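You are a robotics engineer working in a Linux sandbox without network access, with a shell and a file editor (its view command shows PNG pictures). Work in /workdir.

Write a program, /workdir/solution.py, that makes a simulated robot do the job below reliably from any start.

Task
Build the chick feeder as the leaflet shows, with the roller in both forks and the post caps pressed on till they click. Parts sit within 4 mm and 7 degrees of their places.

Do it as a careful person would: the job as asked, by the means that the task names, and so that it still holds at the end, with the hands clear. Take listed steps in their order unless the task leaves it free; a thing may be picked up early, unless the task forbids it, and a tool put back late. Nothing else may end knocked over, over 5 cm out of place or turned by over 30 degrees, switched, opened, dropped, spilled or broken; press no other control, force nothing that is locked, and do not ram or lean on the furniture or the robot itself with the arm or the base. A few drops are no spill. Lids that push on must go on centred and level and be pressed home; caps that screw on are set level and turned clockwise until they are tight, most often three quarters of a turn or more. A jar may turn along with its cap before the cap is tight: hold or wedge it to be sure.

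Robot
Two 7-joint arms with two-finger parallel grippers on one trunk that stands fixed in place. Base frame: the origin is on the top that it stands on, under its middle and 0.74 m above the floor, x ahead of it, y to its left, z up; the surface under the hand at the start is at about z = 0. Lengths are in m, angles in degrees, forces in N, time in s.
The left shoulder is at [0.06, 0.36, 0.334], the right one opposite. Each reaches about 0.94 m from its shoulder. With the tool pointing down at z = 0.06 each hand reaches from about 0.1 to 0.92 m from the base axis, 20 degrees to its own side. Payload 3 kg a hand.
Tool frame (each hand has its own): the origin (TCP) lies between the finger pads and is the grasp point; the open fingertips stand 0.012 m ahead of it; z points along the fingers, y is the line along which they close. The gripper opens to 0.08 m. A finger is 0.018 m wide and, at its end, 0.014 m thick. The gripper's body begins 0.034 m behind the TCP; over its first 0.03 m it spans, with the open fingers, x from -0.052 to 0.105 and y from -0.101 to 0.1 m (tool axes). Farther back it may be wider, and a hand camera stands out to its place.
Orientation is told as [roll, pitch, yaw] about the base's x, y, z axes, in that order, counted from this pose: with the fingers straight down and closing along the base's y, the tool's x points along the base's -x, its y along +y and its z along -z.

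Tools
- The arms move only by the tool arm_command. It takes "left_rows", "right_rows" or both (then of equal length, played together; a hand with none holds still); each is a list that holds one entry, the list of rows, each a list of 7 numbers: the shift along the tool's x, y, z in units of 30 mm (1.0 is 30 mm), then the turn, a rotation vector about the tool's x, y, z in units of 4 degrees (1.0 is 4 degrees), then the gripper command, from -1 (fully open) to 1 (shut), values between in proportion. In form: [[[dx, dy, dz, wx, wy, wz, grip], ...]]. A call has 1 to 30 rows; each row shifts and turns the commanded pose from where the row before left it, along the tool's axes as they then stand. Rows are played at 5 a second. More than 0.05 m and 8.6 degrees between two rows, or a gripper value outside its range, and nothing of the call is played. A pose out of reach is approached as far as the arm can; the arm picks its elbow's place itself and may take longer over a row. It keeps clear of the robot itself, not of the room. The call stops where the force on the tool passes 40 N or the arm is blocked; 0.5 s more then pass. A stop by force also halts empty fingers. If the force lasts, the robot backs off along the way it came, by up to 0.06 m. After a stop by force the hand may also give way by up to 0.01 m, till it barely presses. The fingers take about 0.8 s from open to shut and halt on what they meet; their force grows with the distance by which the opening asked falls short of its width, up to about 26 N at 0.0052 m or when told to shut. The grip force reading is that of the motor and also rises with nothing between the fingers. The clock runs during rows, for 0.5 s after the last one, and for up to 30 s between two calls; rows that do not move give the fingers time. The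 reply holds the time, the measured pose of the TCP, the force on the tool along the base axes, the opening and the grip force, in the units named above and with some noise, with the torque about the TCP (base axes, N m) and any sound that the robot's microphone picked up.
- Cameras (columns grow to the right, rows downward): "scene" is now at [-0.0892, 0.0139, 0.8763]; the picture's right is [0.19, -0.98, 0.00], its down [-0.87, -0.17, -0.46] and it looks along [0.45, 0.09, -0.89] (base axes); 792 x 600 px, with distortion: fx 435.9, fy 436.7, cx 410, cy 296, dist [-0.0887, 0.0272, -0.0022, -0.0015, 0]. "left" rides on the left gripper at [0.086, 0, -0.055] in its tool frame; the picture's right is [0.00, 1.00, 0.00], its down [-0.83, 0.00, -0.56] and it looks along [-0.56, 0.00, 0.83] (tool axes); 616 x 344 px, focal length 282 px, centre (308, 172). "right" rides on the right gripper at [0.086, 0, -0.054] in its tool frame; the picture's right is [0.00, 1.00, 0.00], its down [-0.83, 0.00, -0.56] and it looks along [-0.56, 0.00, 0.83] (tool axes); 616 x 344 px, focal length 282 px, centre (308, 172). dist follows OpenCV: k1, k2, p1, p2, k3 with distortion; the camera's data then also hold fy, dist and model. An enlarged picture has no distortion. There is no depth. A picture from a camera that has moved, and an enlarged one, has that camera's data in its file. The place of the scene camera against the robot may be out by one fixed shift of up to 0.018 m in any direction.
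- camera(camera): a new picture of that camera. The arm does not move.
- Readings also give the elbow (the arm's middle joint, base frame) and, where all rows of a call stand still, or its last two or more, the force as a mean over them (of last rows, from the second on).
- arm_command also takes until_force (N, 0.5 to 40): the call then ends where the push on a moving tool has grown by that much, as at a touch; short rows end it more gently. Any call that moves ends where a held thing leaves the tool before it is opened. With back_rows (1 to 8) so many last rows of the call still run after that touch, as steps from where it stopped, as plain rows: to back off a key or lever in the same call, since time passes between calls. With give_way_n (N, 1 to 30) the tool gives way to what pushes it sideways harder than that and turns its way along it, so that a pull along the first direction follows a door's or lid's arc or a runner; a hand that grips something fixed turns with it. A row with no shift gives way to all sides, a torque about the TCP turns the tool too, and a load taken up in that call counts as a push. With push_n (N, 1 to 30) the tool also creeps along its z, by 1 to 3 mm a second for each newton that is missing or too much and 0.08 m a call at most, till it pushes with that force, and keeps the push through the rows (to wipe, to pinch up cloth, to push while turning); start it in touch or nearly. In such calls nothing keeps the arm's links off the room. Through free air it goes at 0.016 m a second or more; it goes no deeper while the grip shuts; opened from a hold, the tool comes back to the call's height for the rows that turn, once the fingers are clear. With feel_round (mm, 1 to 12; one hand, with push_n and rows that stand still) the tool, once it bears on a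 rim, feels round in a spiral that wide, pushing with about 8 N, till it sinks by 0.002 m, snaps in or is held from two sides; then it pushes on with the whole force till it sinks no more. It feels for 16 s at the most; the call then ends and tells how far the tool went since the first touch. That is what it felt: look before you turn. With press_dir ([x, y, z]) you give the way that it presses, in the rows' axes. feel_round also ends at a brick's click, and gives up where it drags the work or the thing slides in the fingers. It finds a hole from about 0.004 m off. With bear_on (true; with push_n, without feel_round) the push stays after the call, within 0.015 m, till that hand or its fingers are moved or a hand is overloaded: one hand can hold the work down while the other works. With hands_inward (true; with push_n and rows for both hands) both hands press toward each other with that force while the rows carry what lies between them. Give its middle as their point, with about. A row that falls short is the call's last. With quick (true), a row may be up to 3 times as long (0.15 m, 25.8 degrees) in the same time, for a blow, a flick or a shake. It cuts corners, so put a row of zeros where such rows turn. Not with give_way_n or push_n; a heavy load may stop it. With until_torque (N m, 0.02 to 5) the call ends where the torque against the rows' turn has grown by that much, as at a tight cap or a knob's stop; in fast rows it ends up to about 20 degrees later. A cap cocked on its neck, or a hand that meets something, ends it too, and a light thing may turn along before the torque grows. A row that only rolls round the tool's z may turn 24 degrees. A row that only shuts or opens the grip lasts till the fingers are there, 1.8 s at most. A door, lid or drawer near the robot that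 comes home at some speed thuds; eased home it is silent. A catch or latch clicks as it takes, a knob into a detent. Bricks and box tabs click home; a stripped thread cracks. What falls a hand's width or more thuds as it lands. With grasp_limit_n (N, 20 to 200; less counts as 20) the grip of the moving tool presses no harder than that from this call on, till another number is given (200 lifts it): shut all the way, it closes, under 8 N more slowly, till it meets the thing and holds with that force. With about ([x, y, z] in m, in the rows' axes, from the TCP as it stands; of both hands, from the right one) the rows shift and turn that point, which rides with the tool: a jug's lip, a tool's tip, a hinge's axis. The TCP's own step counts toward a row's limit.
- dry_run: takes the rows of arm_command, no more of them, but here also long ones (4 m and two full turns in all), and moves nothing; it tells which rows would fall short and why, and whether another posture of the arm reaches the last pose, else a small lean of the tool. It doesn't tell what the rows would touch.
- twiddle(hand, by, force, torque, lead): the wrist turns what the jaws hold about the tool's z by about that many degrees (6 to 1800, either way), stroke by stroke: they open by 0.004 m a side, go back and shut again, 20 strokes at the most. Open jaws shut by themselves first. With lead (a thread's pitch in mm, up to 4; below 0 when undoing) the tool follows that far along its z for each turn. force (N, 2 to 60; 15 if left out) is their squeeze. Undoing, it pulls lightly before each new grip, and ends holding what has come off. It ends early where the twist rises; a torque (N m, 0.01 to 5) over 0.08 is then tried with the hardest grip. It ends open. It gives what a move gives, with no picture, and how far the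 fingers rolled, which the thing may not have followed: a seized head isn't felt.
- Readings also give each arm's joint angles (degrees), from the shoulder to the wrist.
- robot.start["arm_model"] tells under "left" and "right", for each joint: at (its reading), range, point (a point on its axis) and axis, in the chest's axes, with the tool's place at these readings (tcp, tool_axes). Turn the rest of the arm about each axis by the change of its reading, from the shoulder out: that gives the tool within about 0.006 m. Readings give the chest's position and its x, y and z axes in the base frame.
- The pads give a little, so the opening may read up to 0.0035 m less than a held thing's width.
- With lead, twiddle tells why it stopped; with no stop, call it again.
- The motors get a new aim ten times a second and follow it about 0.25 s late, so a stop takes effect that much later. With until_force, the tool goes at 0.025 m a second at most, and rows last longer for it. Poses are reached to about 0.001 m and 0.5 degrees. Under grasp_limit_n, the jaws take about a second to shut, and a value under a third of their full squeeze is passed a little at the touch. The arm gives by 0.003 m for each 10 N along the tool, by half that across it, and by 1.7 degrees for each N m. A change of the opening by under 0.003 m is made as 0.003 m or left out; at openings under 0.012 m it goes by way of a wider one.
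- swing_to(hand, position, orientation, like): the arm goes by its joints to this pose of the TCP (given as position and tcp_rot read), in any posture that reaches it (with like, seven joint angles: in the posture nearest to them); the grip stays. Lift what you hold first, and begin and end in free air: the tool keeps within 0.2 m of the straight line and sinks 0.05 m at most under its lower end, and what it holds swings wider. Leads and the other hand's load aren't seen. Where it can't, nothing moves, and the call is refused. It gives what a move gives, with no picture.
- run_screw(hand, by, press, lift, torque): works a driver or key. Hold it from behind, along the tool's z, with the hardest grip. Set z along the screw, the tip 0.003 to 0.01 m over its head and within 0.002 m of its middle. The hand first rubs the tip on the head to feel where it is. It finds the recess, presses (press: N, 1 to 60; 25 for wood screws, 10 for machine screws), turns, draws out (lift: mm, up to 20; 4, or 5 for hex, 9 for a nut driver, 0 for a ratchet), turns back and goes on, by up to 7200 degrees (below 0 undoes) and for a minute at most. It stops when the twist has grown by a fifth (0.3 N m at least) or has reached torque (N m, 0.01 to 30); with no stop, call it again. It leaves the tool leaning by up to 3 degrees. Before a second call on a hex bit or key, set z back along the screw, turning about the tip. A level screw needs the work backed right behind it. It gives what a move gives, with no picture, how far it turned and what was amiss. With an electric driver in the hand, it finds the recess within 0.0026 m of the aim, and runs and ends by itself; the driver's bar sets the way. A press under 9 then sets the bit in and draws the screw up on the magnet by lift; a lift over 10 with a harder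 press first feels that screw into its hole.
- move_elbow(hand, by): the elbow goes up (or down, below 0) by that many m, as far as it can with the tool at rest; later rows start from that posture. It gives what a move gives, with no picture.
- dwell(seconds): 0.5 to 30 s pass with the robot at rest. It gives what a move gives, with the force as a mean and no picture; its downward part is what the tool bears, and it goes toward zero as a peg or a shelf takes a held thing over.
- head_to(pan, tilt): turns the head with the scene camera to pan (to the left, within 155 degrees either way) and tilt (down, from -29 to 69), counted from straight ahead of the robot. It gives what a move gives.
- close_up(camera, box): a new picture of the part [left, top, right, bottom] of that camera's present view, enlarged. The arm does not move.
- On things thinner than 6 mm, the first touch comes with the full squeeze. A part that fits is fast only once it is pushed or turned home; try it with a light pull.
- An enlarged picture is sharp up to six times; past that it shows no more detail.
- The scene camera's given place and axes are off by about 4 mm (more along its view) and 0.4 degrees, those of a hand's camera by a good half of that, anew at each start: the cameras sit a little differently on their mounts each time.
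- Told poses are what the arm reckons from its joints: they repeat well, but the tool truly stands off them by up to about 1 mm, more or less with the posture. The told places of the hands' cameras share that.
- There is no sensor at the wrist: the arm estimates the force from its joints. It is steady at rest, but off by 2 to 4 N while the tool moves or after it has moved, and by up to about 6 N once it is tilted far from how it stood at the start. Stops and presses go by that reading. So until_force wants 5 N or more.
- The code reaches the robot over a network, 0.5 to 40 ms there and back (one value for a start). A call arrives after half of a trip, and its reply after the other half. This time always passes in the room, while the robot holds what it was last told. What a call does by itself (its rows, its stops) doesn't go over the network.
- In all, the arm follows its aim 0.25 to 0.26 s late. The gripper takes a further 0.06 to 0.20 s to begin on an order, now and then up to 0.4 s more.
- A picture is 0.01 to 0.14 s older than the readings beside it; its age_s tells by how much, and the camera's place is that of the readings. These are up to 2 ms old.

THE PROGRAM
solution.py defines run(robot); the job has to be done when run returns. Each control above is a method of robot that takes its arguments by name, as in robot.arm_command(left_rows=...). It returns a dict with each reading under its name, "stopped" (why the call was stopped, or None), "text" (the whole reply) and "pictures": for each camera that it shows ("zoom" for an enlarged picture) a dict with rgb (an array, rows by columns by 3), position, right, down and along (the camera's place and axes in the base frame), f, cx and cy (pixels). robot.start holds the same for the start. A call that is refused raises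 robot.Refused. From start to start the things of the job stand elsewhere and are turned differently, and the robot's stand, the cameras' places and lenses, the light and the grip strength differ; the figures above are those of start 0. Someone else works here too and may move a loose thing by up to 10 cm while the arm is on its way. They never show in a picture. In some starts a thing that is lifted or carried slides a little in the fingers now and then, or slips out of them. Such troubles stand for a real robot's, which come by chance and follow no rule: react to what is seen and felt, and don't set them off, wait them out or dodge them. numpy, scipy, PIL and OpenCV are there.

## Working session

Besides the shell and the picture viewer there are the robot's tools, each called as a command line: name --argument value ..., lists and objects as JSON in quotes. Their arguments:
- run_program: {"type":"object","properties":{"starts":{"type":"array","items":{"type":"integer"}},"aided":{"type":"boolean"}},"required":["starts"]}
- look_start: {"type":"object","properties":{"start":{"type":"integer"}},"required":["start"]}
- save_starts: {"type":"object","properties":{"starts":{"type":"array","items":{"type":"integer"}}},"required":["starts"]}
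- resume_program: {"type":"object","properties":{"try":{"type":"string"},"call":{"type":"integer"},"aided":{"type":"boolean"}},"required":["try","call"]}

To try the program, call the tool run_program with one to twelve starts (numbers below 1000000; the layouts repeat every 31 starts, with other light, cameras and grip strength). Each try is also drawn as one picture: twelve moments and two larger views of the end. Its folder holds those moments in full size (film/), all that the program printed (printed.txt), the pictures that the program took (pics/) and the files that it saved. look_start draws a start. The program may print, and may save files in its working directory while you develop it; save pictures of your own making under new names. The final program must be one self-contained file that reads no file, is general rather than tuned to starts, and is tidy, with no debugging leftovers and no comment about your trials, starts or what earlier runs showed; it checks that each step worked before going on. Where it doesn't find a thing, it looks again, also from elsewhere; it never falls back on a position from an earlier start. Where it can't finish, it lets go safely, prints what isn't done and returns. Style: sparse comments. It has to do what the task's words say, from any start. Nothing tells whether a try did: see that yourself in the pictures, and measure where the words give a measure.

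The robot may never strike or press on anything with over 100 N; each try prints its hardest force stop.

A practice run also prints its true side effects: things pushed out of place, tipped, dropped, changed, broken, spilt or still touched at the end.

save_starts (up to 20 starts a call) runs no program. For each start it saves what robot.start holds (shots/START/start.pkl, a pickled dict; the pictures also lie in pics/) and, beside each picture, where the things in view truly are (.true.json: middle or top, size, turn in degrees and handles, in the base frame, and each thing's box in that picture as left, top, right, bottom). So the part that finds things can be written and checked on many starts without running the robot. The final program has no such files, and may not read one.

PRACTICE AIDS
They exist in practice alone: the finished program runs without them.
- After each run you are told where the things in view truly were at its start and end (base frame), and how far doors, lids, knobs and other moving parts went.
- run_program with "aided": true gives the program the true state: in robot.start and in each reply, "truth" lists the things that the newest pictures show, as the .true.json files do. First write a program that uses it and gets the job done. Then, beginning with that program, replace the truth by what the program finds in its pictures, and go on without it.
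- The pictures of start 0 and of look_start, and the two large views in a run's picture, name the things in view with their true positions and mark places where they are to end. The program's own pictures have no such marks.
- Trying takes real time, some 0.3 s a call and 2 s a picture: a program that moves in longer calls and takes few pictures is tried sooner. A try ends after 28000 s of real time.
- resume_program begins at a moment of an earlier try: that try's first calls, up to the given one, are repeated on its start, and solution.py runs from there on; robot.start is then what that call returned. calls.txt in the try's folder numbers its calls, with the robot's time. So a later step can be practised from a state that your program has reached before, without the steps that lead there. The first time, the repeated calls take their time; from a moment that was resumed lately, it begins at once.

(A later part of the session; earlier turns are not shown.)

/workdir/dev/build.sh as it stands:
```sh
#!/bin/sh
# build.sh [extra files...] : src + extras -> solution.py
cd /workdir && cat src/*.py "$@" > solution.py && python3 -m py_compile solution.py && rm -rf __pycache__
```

run_program --starts '[175,176,177,178,179,180,181,182,183,184,185,186]'

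```text
start 175: the program ran to its end; ended at 586 s after 493 calls; force stops 0; side effects: none; picture: runs/054_start175/film.png
truly, at the start (base frame, m): feed trough middle [0.134, 0.087, 0.02], turned 104.0 degrees; wire hoop middle [0.415, -0.15, 0.052], turned -90.0 degrees; wire hoop middle [0.415, -0.194, 0.052], turned -90.0 degrees; wire hoop middle [0.415, -0.238, 0.052], turned -90.0 degrees; wire hoop middle [0.415, -0.282, 0.052], turned -90.0 degrees; wire hoop middle [0.415, -0.326, 0.052], turned -90.0 degrees; trough divider middle [0.28, -0.15, 0.033], turned -90.0 degrees; forked post middle [0.375, 0.48, 0.076], turned -90.0 degrees; trough divider middle [0.28, -0.2, 0.033], turned -90.0 degrees; forked post middle [0.375, 0.405, 0.076], turned -90.0 degrees; guard roller middle [0.34, 0.335, 0.017], turned 0.0 degrees; post cap middle [0.236, -0.021, 0.009], turned 57.0 degrees; post cap middle [0.31, -0.278, 0.009], turned 20.0 degrees; leaflet middle [0.615, 0.076, 0.133], turned -99.0 degrees; feeder base middle [0.385, 0.09, 0.019], turned -90.0 degrees
truly, at the end (base frame, m): feed trough middle [0.386, 0.091, 0.051], turned 90.0 degrees; wire hoop middle [0.385, -0.006, 0.064], turned -90.0 degrees; wire hoop middle [0.385, 0.042, 0.064], turned -90.0 degrees; wire hoop middle [0.386, 0.089, 0.064], turned -90.0 degrees; wire hoop middle [0.385, 0.138, 0.064], turned -90.0 degrees; wire hoop middle [0.385, 0.185, 0.064], turned -90.0 degrees; trough divider middle [0.386, 0.067, 0.063], turned -90.0 degrees; forked post middle [0.385, -0.052, 0.087], turned 90.0 degrees; trough divider middle [0.386, 0.115, 0.063], turned -90.0 degrees; forked post middle [0.385, 0.233, 0.087], turned -90.0 degrees; guard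 roller middle [0.386, 0.091, 0.136], turned -90.0 degrees; post cap middle [0.385, 0.233, 0.16], turned 90.0 degrees; post cap middle [0.385, -0.052, 0.16], turned 0.0 degrees
The feeder is built.

start 176: the program ran to its end; ended at 598 s after 495 calls; force stops 0; side effects: none; picture: runs/054_start176/film.png
truly, at the start (base frame, m): feed trough middle [0.171, 0.153, 0.02], turned -112.0 degrees; wire hoop middle [0.415, -0.149, 0.052], turned -90.0 degrees; wire hoop middle [0.415, -0.193, 0.052], turned -90.0 degrees; wire hoop middle [0.415, -0.237, 0.052], turned -90.0 degrees; wire hoop middle [0.415, -0.281, 0.052], turned -90.0 degrees; wire hoop middle [0.415, -0.325, 0.052], turned -90.0 degrees; trough divider middle [0.28, -0.15, 0.033], turned -90.0 degrees; forked post middle [0.375, 0.48, 0.076], turned -90.0 degrees; trough divider middle [0.28, -0.2, 0.033], turned -90.0 degrees; forked post middle [0.375, 0.405, 0.076], turned -90.0 degrees; guard roller middle [0.34, 0.335, 0.017], turned 0.0 degrees; post cap middle [0.357, -0.426, 0.009], turned -149.0 degrees; post cap middle [0.216, -0.023, 0.009], turned -155.0 degrees; leaflet middle [0.617, 0.004, 0.133], turned -78.0 degrees; feeder base middle [0.385, 0.09, 0.019], turned -90.0 degrees
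truly, at the end (base frame, m): feed trough middle [0.385, 0.091, 0.051], turned -90.0 degrees; wire hoop middle [0.386, -0.005, 0.064], turned -90.0 degrees; wire hoop middle [0.385, 0.041, 0.064], turned -90.0 degrees; wire hoop middle [0.385, 0.09, 0.064], turned -90.0 degrees; wire hoop middle [0.385, 0.138, 0.064], turned -90.0 degrees; wire hoop middle [0.384, 0.184, 0.064], turned -90.0 degrees; trough divider middle [0.385, 0.067, 0.063], turned -90.0 degrees; forked post middle [0.386, -0.053, 0.087], turned 90.0 degrees; trough divider middle [0.385, 0.115, 0.063], turned -90.0 degrees; forked post middle [0.384, 0.234, 0.087], turned -89.0 degrees; guard roller middle [0.386, 0.092, 0.136], turned -90.0 degrees; post cap middle [0.384, 0.234, 0.16], turned 91.0 degrees; post cap middle [0.386, -0.054, 0.16], turned -180.0 degrees
The feeder is built.

start 177: the program ran to its end; ended at 680 s after 550 calls; force stops 0; side effects: none; picture: runs/054_start177/film.png
truly, at the start (base frame, m): feed trough middle [0.237, 0.162, 0.02], turned 104.0 degrees; wire hoop middle [0.415, -0.049, 0.052], turned -90.0 degrees; wire hoop middle [0.415, -0.093, 0.052], turned -90.0 degrees; wire hoop middle [0.415, -0.137, 0.052], turned -90.0 degrees; wire hoop middle [0.415, -0.181, 0.052], turned -90.0 degrees; wire hoop middle [0.415, -0.225, 0.052], turned -90.0 degrees; trough divider middle [0.28, -0.05, 0.033], turned -90.0 degrees; forked post middle [0.375, 0.58, 0.076], turned -90.0 degrees; trough divider middle [0.28, -0.1, 0.033], turned -90.0 degrees; forked post middle [0.375, 0.505, 0.076], turned -90.0 degrees; guard roller middle [0.34, 0.435, 0.017], turned 0.0 degrees; post cap middle [0.064, 0.056, 0.009], turned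 -2.0 degrees; post cap middle [0.181, 0.0, 0.009], turned 102.0 degrees; leaflet middle [0.665, 0.287, 0.133], turned -89.0 degrees; feeder base middle [0.385, 0.19, 0.019], turned -90.0 degrees
truly, at the end (base frame, m): feed trough middle [0.385, 0.191, 0.051], turned -90.0 degrees; wire hoop middle [0.385, 0.288, 0.064], turned -90.0 degrees; wire hoop middle [0.386, 0.094, 0.064], turned -90.0 degrees; wire hoop middle [0.386, 0.142, 0.064], turned -90.0 degrees; wire hoop middle [0.386, 0.192, 0.064], turned -90.0 degrees; wire hoop middle [0.385, 0.24, 0.064], turned -90.0 degrees; trough divider middle [0.385, 0.167, 0.063], turned -90.0 degrees; forked post middle [0.386, 0.047, 0.087], turned 90.0 degrees; trough divider middle [0.386, 0.215, 0.063], turned -90.0 degrees; forked post middle [0.385, 0.334, 0.087], turned -90.0 degrees; guard roller middle [0.385, 0.188, 0.136], turned 90.0 degrees; post cap middle [0.385, 0.334, 0.16], turned 90.0 degrees; post cap middle [0.386, 0.047, 0.16], turned 90.0 degrees
The feeder is built.

start 178: the program ran to its end; ended at 591 s after 480 calls; force stops 0; side effects: none; picture: runs/054_start178/film.png
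truly, at the start (base frame, m): feed trough middle [0.149, 0.111, 0.02], turned -11.0 degrees; wire hoop middle [0.415, -0.15, 0.052], turned -90.0 degrees; wire hoop middle [0.415, -0.194, 0.052], turned -90.0 degrees; wire hoop middle [0.415, -0.238, 0.052], turned -90.0 degrees; wire hoop middle [0.415, -0.282, 0.052], turned -90.0 degrees; wire hoop middle [0.415, -0.326, 0.052], turned -90.0 degrees; trough divider middle [0.28, -0.15, 0.033], turned -90.0 degrees; forked post middle [0.375, 0.48, 0.076], turned -90.0 degrees; trough divider middle [0.28, -0.2, 0.033], turned -90.0 degrees; forked post middle [0.375, 0.405, 0.076], turned -90.0 degrees; guard roller middle [0.34, 0.335, 0.017], turned 0.0 degrees; post cap middle [0.233, -0.091, 0.009], turned 102.0 degrees; post cap middle [0.195, -0.223, 0.009], turned -144.0 degrees; leaflet middle [0.601, 0.012, 0.133], turned -83.0 degrees; feeder base middle [0.385, 0.09, 0.019], turned -90.0 degrees
truly, at the end (base frame, m): feed trough middle [0.386, 0.091, 0.051], turned 90.0 degrees; wire hoop middle [0.386, -0.005, 0.064], turned -90.0 degrees; wire hoop middle [0.387, 0.042, 0.064], turned -90.0 degrees; wire hoop middle [0.386, 0.091, 0.064], turned -90.0 degrees; wire hoop middle [0.387, 0.139, 0.064], turned -90.0 degrees; wire hoop middle [0.386, 0.189, 0.064], turned -90.0 degrees; trough divider middle [0.386, 0.067, 0.063], turned -90.0 degrees; forked post middle [0.386, -0.053, 0.087], turned 90.0 degrees; trough divider middle [0.386, 0.115, 0.063], turned -90.0 degrees; forked post middle [0.386, 0.234, 0.087], turned -90.0 degrees; guard roller middle [0.387, 0.09, 0.136], turned -90.0 degrees; post cap middle [0.386, -0.054, 0.16], turned 91.0 degrees; post cap middle [0.386, 0.234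, 0.16], turned -89.0 degrees
The feeder is built.

start 179: the program ran to its end; ended at 588 s after 491 calls; force stops 0; side effects: none; picture: runs/054_start179/film.png
truly, at the start (base frame, m): feed trough middle [0.176, 0.132, 0.02], turned 54.0 degrees; wire hoop middle [0.415, -0.15, 0.052], turned -90.0 degrees; wire hoop middle [0.415, -0.194, 0.052], turned -90.0 degrees; wire hoop middle [0.415, -0.238, 0.052], turned -90.0 degrees; wire hoop middle [0.415, -0.282, 0.052], turned -90.0 degrees; wire hoop middle [0.415, -0.326, 0.052], turned -90.0 degrees; trough divider middle [0.28, -0.15, 0.033], turned -90.0 degrees; forked post middle [0.375, 0.48, 0.076], turned -90.0 degrees; trough divider middle [0.28, -0.2, 0.033], turned -90.0 degrees; forked post middle [0.375, 0.405, 0.076], turned -90.0 degrees; guard roller middle [0.34, 0.335, 0.017], turned 0.0 degrees; post cap middle [0.139, -0.05, 0.009], turned -106.0 degrees; post cap middle [0.306, -0.356, 0.009], turned 144.0 degrees; leaflet middle [0.67, 0.016, 0.133], turned -81.0 degrees; feeder base middle [0.385, 0.09, 0.019], turned -90.0 degrees
truly, at the end (base frame, m): feed trough middle [0.385, 0.091, 0.051], turned 90.0 degrees; wire hoop middle [0.385, -0.006, 0.064], turned -90.0 degrees; wire hoop middle [0.385, 0.044, 0.064], turned -90.0 degrees; wire hoop middle [0.385, 0.09, 0.064], turned -90.0 degrees; wire hoop middle [0.385, 0.138, 0.064], turned -90.0 degrees; wire hoop middle [0.385, 0.187, 0.064], turned -90.0 degrees; trough divider middle [0.386, 0.067, 0.063], turned -89.0 degrees; forked post middle [0.385, -0.053, 0.087], turned 90.0 degrees; trough divider middle [0.385, 0.115, 0.063], turned -89.0 degrees; forked post middle [0.385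, 0.233, 0.087], turned -90.0 degrees; guard roller middle [0.386, 0.092, 0.136], turned -90.0 degrees; post cap middle [0.385, 0.233, 0.16], turned -90.0 degrees; post cap middle [0.385, -0.054, 0.16], turned -180.0 degrees
The feeder is built.

start 180: the program ran to its end; ended at 563 s after 467 calls; force stops 0; side effects: none; picture: runs/054_start180/film.png
truly, at the start (base frame, m): feed trough middle [0.151, 0.118, 0.02], turned -123.0 degrees; wire hoop middle [0.415, -0.049, 0.052], turned -90.0 degrees; wire hoop middle [0.415, -0.093, 0.052], turned -90.0 degrees; wire hoop middle [0.415, -0.137, 0.052], turned -90.0 degrees; wire hoop middle [0.415, -0.181, 0.052], turned -90.0 degrees; wire hoop middle [0.415, -0.225, 0.052], turned -90.0 degrees; trough divider middle [0.28, -0.05, 0.033], turned -90.0 degrees; forked post middle [0.375, 0.58, 0.076], turned -90.0 degrees; trough divider middle [0.28, -0.1, 0.033], turned -90.0 degrees; forked post middle [0.375, 0.505, 0.076], turned -90.0 degrees; guard roller middle [0.256, 0.52, 0.013], turned 118.0 degrees; post cap middle [0.101, -0.055, 0.009], turned 52.0 degrees; post cap middle [0.101, -0.177, 0.009], turned -37.0 degrees; leaflet middle [0.626, 0.198, 0.133], turned -96.0 degrees; feeder base middle [0.385, 0.19, 0.019], turned -90.0 degrees
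truly, at the end (base frame, m): feed trough middle [0.385, 0.191, 0.051], turned 90.0 degrees; wire hoop middle [0.385, 0.236, 0.064], turned -90.0 degrees; wire hoop middle [0.385, 0.094, 0.064], turned -91.0 degrees; wire hoop middle [0.385, 0.142, 0.064], turned -90.0 degrees; wire hoop middle [0.386, 0.19, 0.064], turned -90.0 degrees; wire hoop middle [0.385, 0.286, 0.064], turned -90.0 degrees; trough divider middle [0.385, 0.167, 0.063], turned -90.0 degrees; forked post middle [0.385, 0.047, 0.087], turned 90.0 degrees; trough divider middle [0.385, 0.215, 0.063], turned -90.0 degrees; forked post middle [0.385, 0.333, 0.087], turned -90.0 degrees; guard roller middle [0.386, 0.188, 0.136], turned 90.0 degrees; post cap middle [0.385, 0.332, 0.16], turned 90.0 degrees; post cap middle [0.385, 0.047, 0.16], turned -90.0 degrees
The feeder is built.

start 181: the program ran to its end; ended at 732 s after 556 calls; force stops 0; side effects: none; picture: runs/054_start181/film.png
truly, at the start (base frame, m): feed trough middle [0.163, 0.148, 0.02], turned 143.0 degrees; wire hoop middle [0.415, -0.149, 0.052], turned -90.0 degrees; wire hoop middle [0.415, -0.193, 0.052], turned -90.0 degrees; wire hoop middle [0.415, -0.237, 0.052], turned -90.0 degrees; wire hoop middle [0.415, -0.281, 0.052], turned -90.0 degrees; wire hoop middle [0.415, -0.325, 0.052], turned -90.0 degrees; trough divider middle [0.28, -0.15, 0.033], turned -90.0 degrees; forked post middle [0.375, 0.48, 0.076], turned -90.0 degrees; trough divider middle [0.28, -0.2, 0.033], turned -90.0 degrees; forked post middle [0.375, 0.405, 0.076], turned -90.0 degrees; guard roller middle [0.227, 0.429, 0.013], turned 78.0 degrees; post cap middle [0.424, -0.406, 0.009], turned -170.0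 degrees; post cap middle [0.226, -0.058, 0.009], turned 38.0 degrees; leaflet middle [0.633, 0.09, 0.133], turned -80.0 degrees; feeder base middle [0.385, 0.09, 0.019], turned -90.0 degrees
truly, at the end (base frame, m): feed trough middle [0.384, 0.091, 0.051], turned 90.0 degrees; wire hoop middle [0.386, -0.006, 0.064], turned -90.0 degrees; wire hoop middle [0.385, 0.09, 0.064], turned -90.0 degrees; wire hoop middle [0.385, 0.042, 0.064], turned -90.0 degrees; wire hoop middle [0.385, 0.14, 0.064], turned -90.0 degrees; wire hoop middle [0.385, 0.186, 0.064], turned -90.0 degrees; trough divider middle [0.384, 0.067, 0.063], turned -90.0 degrees; forked post middle [0.385, -0.053, 0.087], turned 90.0 degrees; trough divider middle [0.385, 0.114, 0.063], turned -90.0 degrees; forked post middle [0.385, 0.233, 0.087], turned -90.0 degrees; guard roller middle [0.386, 0.089, 0.136], turned 90.0 degrees; post cap middle [0.385, 0.234, 0.16], turned -90.0 degrees; post cap middle [0.385, -0.053, 0.16], turned 91.0 degrees
The feeder is built.

start 182: the program ran to its end; ended at 587 s after 476 calls; force stops 0; side effects: none; picture: runs/054_start182/film.png
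truly, at the start (base frame, m): feed trough middle [0.186, 0.121, 0.02], turned 130.0 degrees; wire hoop middle [0.415, -0.15, 0.052], turned -90.0 degrees; wire hoop middle [0.415, -0.194, 0.052], turned -90.0 degrees; wire hoop middle [0.415, -0.238, 0.052], turned -90.0 degrees; wire hoop middle [0.415, -0.282, 0.052], turned -90.0 degrees; wire hoop middle [0.415, -0.326, 0.052], turned -90.0 degrees; trough divider middle [0.28, -0.15, 0.033], turned -90.0 degrees; forked post middle [0.375, 0.48, 0.076], turned -90.0 degrees; trough divider middle [0.28, -0.2, 0.033], turned -90.0 degrees; forked post middle [0.375, 0.405, 0.076], turned -90.0 degrees; guard roller middle [0.34, 0.335, 0.017], turned 0.0 degrees; post cap middle [0.087, -0.135, 0.009], turned -71.0 degrees; post cap middle [0.52, -0.31, 0.009], turned -42.0 degrees; leaflet middle [0.609, 0.168, 0.133], turned -90.0 degrees; feeder base middle [0.385, 0.09, 0.019], turned -90.0 degrees
truly, at the end (base frame, m): feed trough middle [0.384, 0.091, 0.051], turned 90.0 degrees; wire hoop middle [0.385, 0.044, 0.064], turned -90.0 degrees; wire hoop middle [0.385, -0.004, 0.064], turned -90.0 degrees; wire hoop middle [0.384, 0.09, 0.064], turned -90.0 degrees; wire hoop middle [0.384, 0.138, 0.064], turned -90.0 degrees; wire hoop middle [0.385, 0.188, 0.064], turned -90.0 degrees; trough divider middle [0.385, 0.066, 0.063], turned -90.0 degrees; forked post middle [0.384, -0.053, 0.087], turned 90.0 degrees; trough divider middle [0.384, 0.114, 0.063], turned -90.0 degrees; forked post middle [0.385, 0.233, 0.087], turned -90.0 degrees; guard roller middle [0.385, 0.091, 0.136], turned -90.0 degrees; post cap middle [0.385, 0.233, 0.16], turned 0.0 degrees; post cap middle [0.384, -0.053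, 0.16], turned 0.0 degrees
The feeder is built.

start 183: the program ran to its end; ended at 595 s after 492 calls; force stops 0; side effects: none; picture: runs/054_start183/film.png
truly, at the start (base frame, m): feed trough middle [0.148, 0.171, 0.02], turned -152.0 degrees; wire hoop middle [0.415, -0.15, 0.052], turned -90.0 degrees; wire hoop middle [0.415, -0.194, 0.052], turned -90.0 degrees; wire hoop middle [0.415, -0.238, 0.052], turned -90.0 degrees; wire hoop middle [0.415, -0.282, 0.052], turned -90.0 degrees; wire hoop middle [0.415, -0.326, 0.052], turned -90.0 degrees; trough divider middle [0.28, -0.15, 0.033], turned -90.0 degrees; forked post middle [0.375, 0.48, 0.076], turned -90.0 degrees; trough divider middle [0.28, -0.2, 0.033], turned -90.0 degrees; forked post middle [0.375, 0.405, 0.076], turned -90.0 degrees; guard roller middle [0.34, 0.335, 0.017], turned 0.0 degrees; post cap middle [0.275, -0.273, 0.009], turned 1.0 degrees; post cap middle [0.165, -0.258, 0.009], turned 98.0 degrees; leaflet middle [0.638, 0.005, 0.133], turned -98.0 degrees; feeder base middle [0.385, 0.09, 0.019], turned -90.0 degrees
truly, at the end (base frame, m): feed trough middle [0.384, 0.09, 0.051], turned 90.0 degrees; wire hoop middle [0.385, 0.044, 0.064], turned -90.0 degrees; wire hoop middle [0.386, -0.006, 0.064], turned -90.0 degrees; wire hoop middle [0.385, 0.09, 0.064], turned -90.0 degrees; wire hoop middle [0.386, 0.138, 0.064], turned -90.0 degrees; wire hoop middle [0.385, 0.186, 0.064], turned -90.0 degrees; trough divider middle [0.384, 0.066, 0.063], turned -90.0 degrees; forked post middle [0.385, -0.053, 0.087], turned 90.0 degrees; trough divider middle [0.384, 0.114, 0.063], turned -90.0 degrees; forked post middle [0.385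, 0.233, 0.087], turned -90.0 degrees; guard roller middle [0.386, 0.089, 0.136], turned -90.0 degrees; post cap middle [0.385, -0.053, 0.16], turned 0.0 degrees; post cap middle [0.385, 0.233, 0.16], turned 90.0 degrees
The feeder is built.

start 184: the program ran to its end; ended at 549 s after 454 calls; force stops 0; side effects: none; picture: runs/054_start184/film.png
truly, at the start (base frame, m): feed trough middle [0.17, 0.158, 0.02], turned -147.0 degrees; wire hoop middle [0.415, -0.149, 0.052], turned -90.0 degrees; wire hoop middle [0.415, -0.193, 0.052], turned -90.0 degrees; wire hoop middle [0.415, -0.237, 0.052], turned -90.0 degrees; wire hoop middle [0.415, -0.281, 0.052], turned -90.0 degrees; wire hoop middle [0.415, -0.325, 0.052], turned -90.0 degrees; trough divider middle [0.28, -0.15, 0.033], turned -90.0 degrees; forked post middle [0.375, 0.48, 0.076], turned -90.0 degrees; trough divider middle [0.28, -0.2, 0.033], turned -90.0 degrees; forked post middle [0.375, 0.405, 0.076], turned -90.0 degrees; guard roller middle [0.287, 0.465, 0.013], turned -95.0 degrees; post cap middle [0.264, -0.277, 0.009], turned -87.0 degrees; post cap middle [0.276, -0.433, 0.009], turned 47.0 degrees; leaflet middle [0.659, 0.016, 0.133], turned -87.0 degrees; feeder base middle [0.385, 0.09, 0.019], turned -90.0 degrees
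truly, at the end (base frame, m): feed trough middle [0.386, 0.091, 0.051], turned -90.0 degrees; wire hoop middle [0.386, -0.006, 0.064], turned -90.0 degrees; wire hoop middle [0.385, 0.043, 0.064], turned -90.0 degrees; wire hoop middle [0.385, 0.092, 0.064], turned -90.0 degrees; wire hoop middle [0.385, 0.138, 0.064], turned -90.0 degrees; wire hoop middle [0.385, 0.186, 0.064], turned -90.0 degrees; trough divider middle [0.386, 0.067, 0.063], turned -90.0 degrees; forked post middle [0.385, -0.053, 0.087], turned 90.0 degrees; trough divider middle [0.386, 0.114, 0.063], turned -90.0 degrees; forked post middle [0.385, 0.233, 0.087], turned -90.0 degrees; guard roller middle [0.386, 0.091, 0.136], turned 90.0 degrees; post cap middle [0.385, -0.053, 0.16], turned -90.0 degrees; post cap middle [0.385, 0.233, 0.16], turned 0.0 degrees
The feeder is built.

start 185: the program ran to its end; ended at 614 s after 492 calls; force stops 0; side effects: none; picture: runs/054_start185/film.png
truly, at the start (base frame, m): feed trough middle [0.158, -0.103, 0.02], turned 74.0 degrees; wire hoop middle [0.415, -0.349, 0.052], turned -90.0 degrees; wire hoop middle [0.415, -0.393, 0.052], turned -90.0 degrees; wire hoop middle [0.415, -0.437, 0.052], turned -90.0 degrees; wire hoop middle [0.415, -0.481, 0.052], turned -90.0 degrees; wire hoop middle [0.415, -0.525, 0.052], turned -90.0 degrees; trough divider middle [0.28, -0.35, 0.033], turned -90.0 degrees; forked post middle [0.375, 0.28, 0.076], turned -90.0 degrees; trough divider middle [0.28, -0.4, 0.033], turned -90.0 degrees; forked post middle [0.375, 0.205, 0.076], turned -90.0 degrees; guard roller middle [0.297, 0.27, 0.013], turned -94.0 degrees; post cap middle [0.229, -0.263, 0.009], turned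 12.0 degrees; leaflet middle [0.588, -0.188, 0.133], turned -90.0 degrees; feeder base middle [0.385, -0.11, 0.019], turned -90.0 degrees
truly, at the end (base frame, m): feed trough middle [0.385, -0.11, 0.051], turned 90.0 degrees; wire hoop middle [0.386, -0.205, 0.064], turned -90.0 degrees; wire hoop middle [0.385, -0.014, 0.064], turned -90.0 degrees; wire hoop middle [0.385, -0.158, 0.064], turned -90.0 degrees; wire hoop middle [0.385, -0.11, 0.064], turned -90.0 degrees; wire hoop middle [0.386, -0.06, 0.064], turned -90.0 degrees; trough divider middle [0.386, -0.134, 0.063], turned -90.0 degrees; forked post middle [0.385, 0.033, 0.087], turned -90.0 degrees; trough divider middle [0.385, -0.086, 0.063], turned -90.0 degrees; forked post middle [0.385, -0.253, 0.087], turned -90.0 degrees; guard roller middle [0.386, -0.108, 0.136], turned -90.0 degrees; post cap middle [0.385, 0.033, 0.16], turned 0.0 degrees; post cap middle [0.385, -0.253, 0.16], turned 0.0 degrees
The feeder is built.

start 186: the program ran to its end; ended at 586 s after 476 calls; force stops 0; side effects: none; picture: runs/054_start186/film.png
truly, at the start (base frame, m): feed trough middle [0.217, 0.078, 0.02], turned 73.0 degrees; wire hoop middle [0.415, -0.15, 0.052], turned -90.0 degrees; wire hoop middle [0.415, -0.194, 0.052], turned -90.0 degrees; wire hoop middle [0.415, -0.238, 0.052], turned -90.0 degrees; wire hoop middle [0.415, -0.282, 0.052], turned -90.0 degrees; wire hoop middle [0.415, -0.326, 0.052], turned -90.0 degrees; trough divider middle [0.28, -0.15, 0.033], turned -90.0 degrees; forked post middle [0.375, 0.48, 0.076], turned -90.0 degrees; trough divider middle [0.28, -0.2, 0.033], turned -90.0 degrees; forked post middle [0.375, 0.405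, 0.076], turned -90.0 degrees; guard roller middle [0.34, 0.335, 0.017], turned 0.0 degrees; post cap middle [0.511, -0.026, 0.009], turned -123.0 degrees; post cap middle [0.275, -0.345, 0.009], turned -86.0 degrees; leaflet middle [0.667, 0.109, 0.133], turned -85.0 degrees; feeder base middle [0.385, 0.09, 0.019], turned -90.0 degrees
truly, at the end (base frame, m): feed trough middle [0.385, 0.089, 0.051], turned 90.0 degrees; wire hoop middle [0.385, -0.008, 0.064], turned -90.0 degrees; wire hoop middle [0.385, 0.091, 0.064], turned -90.0 degrees; wire hoop middle [0.385, 0.042, 0.064], turned -90.0 degrees; wire hoop middle [0.385, 0.137, 0.064], turned -91.0 degrees; wire hoop middle [0.385, 0.185, 0.064], turned -90.0 degrees; trough divider middle [0.385, 0.065, 0.063], turned -90.0 degrees; forked post middle [0.385, -0.054, 0.087], turned 90.0 degrees; trough divider middle [0.385, 0.112, 0.063], turned -90.0 degrees; forked post middle [0.385, 0.232, 0.087], turned -90.0 degrees; guard roller middle [0.385, 0.087, 0.136], turned -90.0 degrees; post cap middle [0.385, 0.232, 0.16], turned -89.0 degrees; post cap middle [0.385, -0.054, 0.16], turned -90.0 degrees
The feeder is built.
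```

View /workdir/runs/054_start178/film.png

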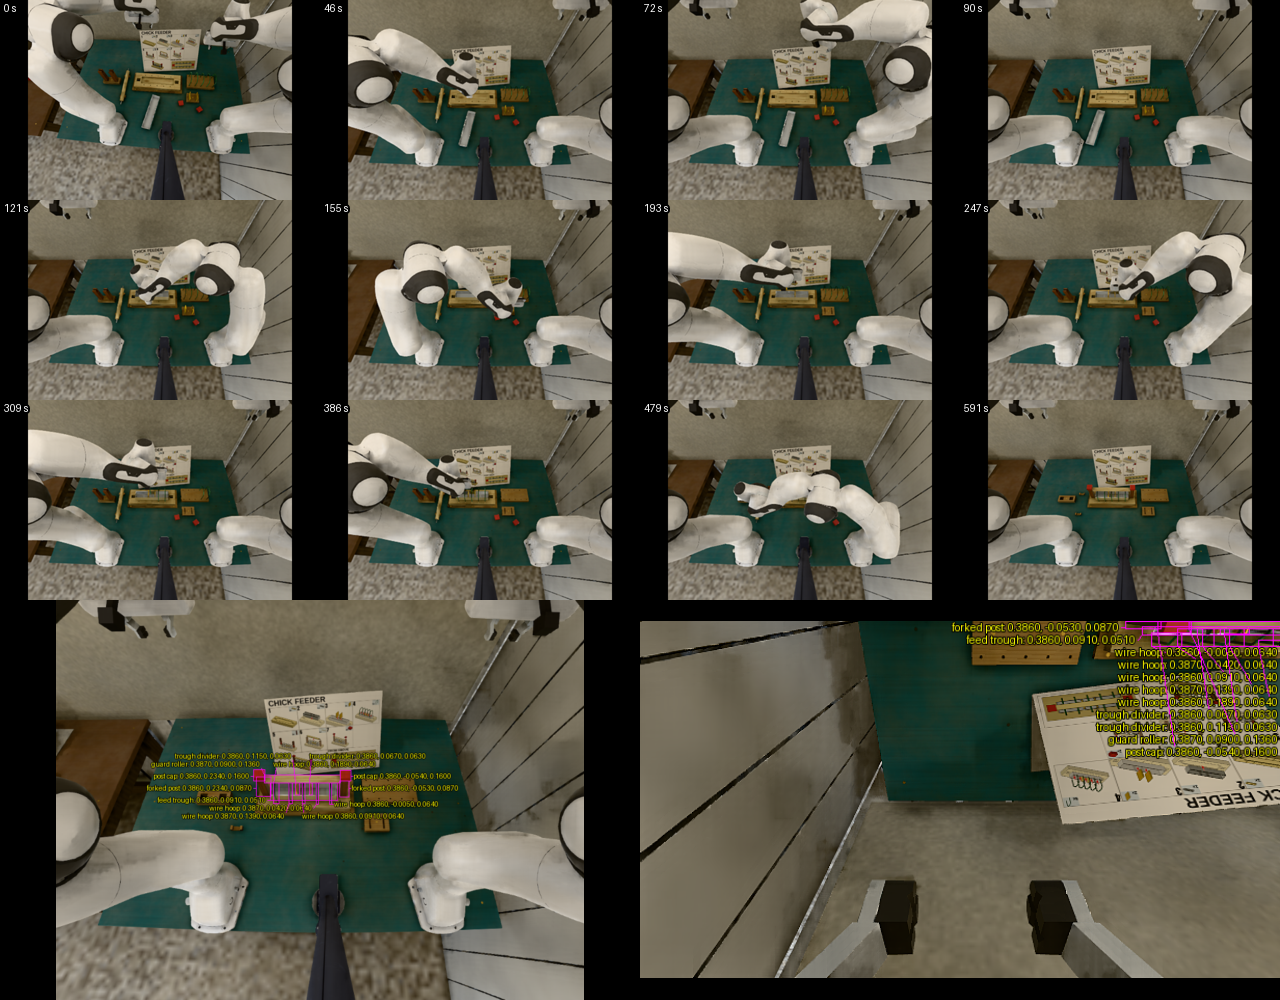

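```bash
cd /workdir; ls runs/054_start178; for d in runs/054*; do echo $d $(grep -c -i "snap" $d/calls.txt) $(grep -c "left the tool" $d/calls.txt) $(cat $d/printed.txt | tr '\n' ' '); done; tail -5 runs/054_start181/calls.txt | cut -c1-200
```

```text
calls.txt
film
film.png
pics
printed.txt
solution.py
runs/054_start175 0 0 The feeder is built.
runs/054_start176 0 0 The feeder is built.
runs/054_start177 0 0 The feeder is built.
runs/054_start178 0 0 The feeder is built.
runs/054_start179 0 0 The feeder is built.
runs/054_start180 0 0 The feeder is built.
runs/054_start181 0 0 The feeder is built.
runs/054_start182 0 0 The feeder is built.
runs/054_start183 0 0 The feeder is built.
runs/054_start184 0 0 The feeder is built.
runs/054_start185 0 0 The feeder is built.
runs/054_start186 0 0 The feeder is built.
550 726.8 s arm_command
551 728.6 s arm_command
552 729.9 s arm_command
553 730.0 s camera
554 732.4 s swing_to
```

```bash
cd /workdir
dev/build.sh dev/dbg.py
```

```text
(no output)
```

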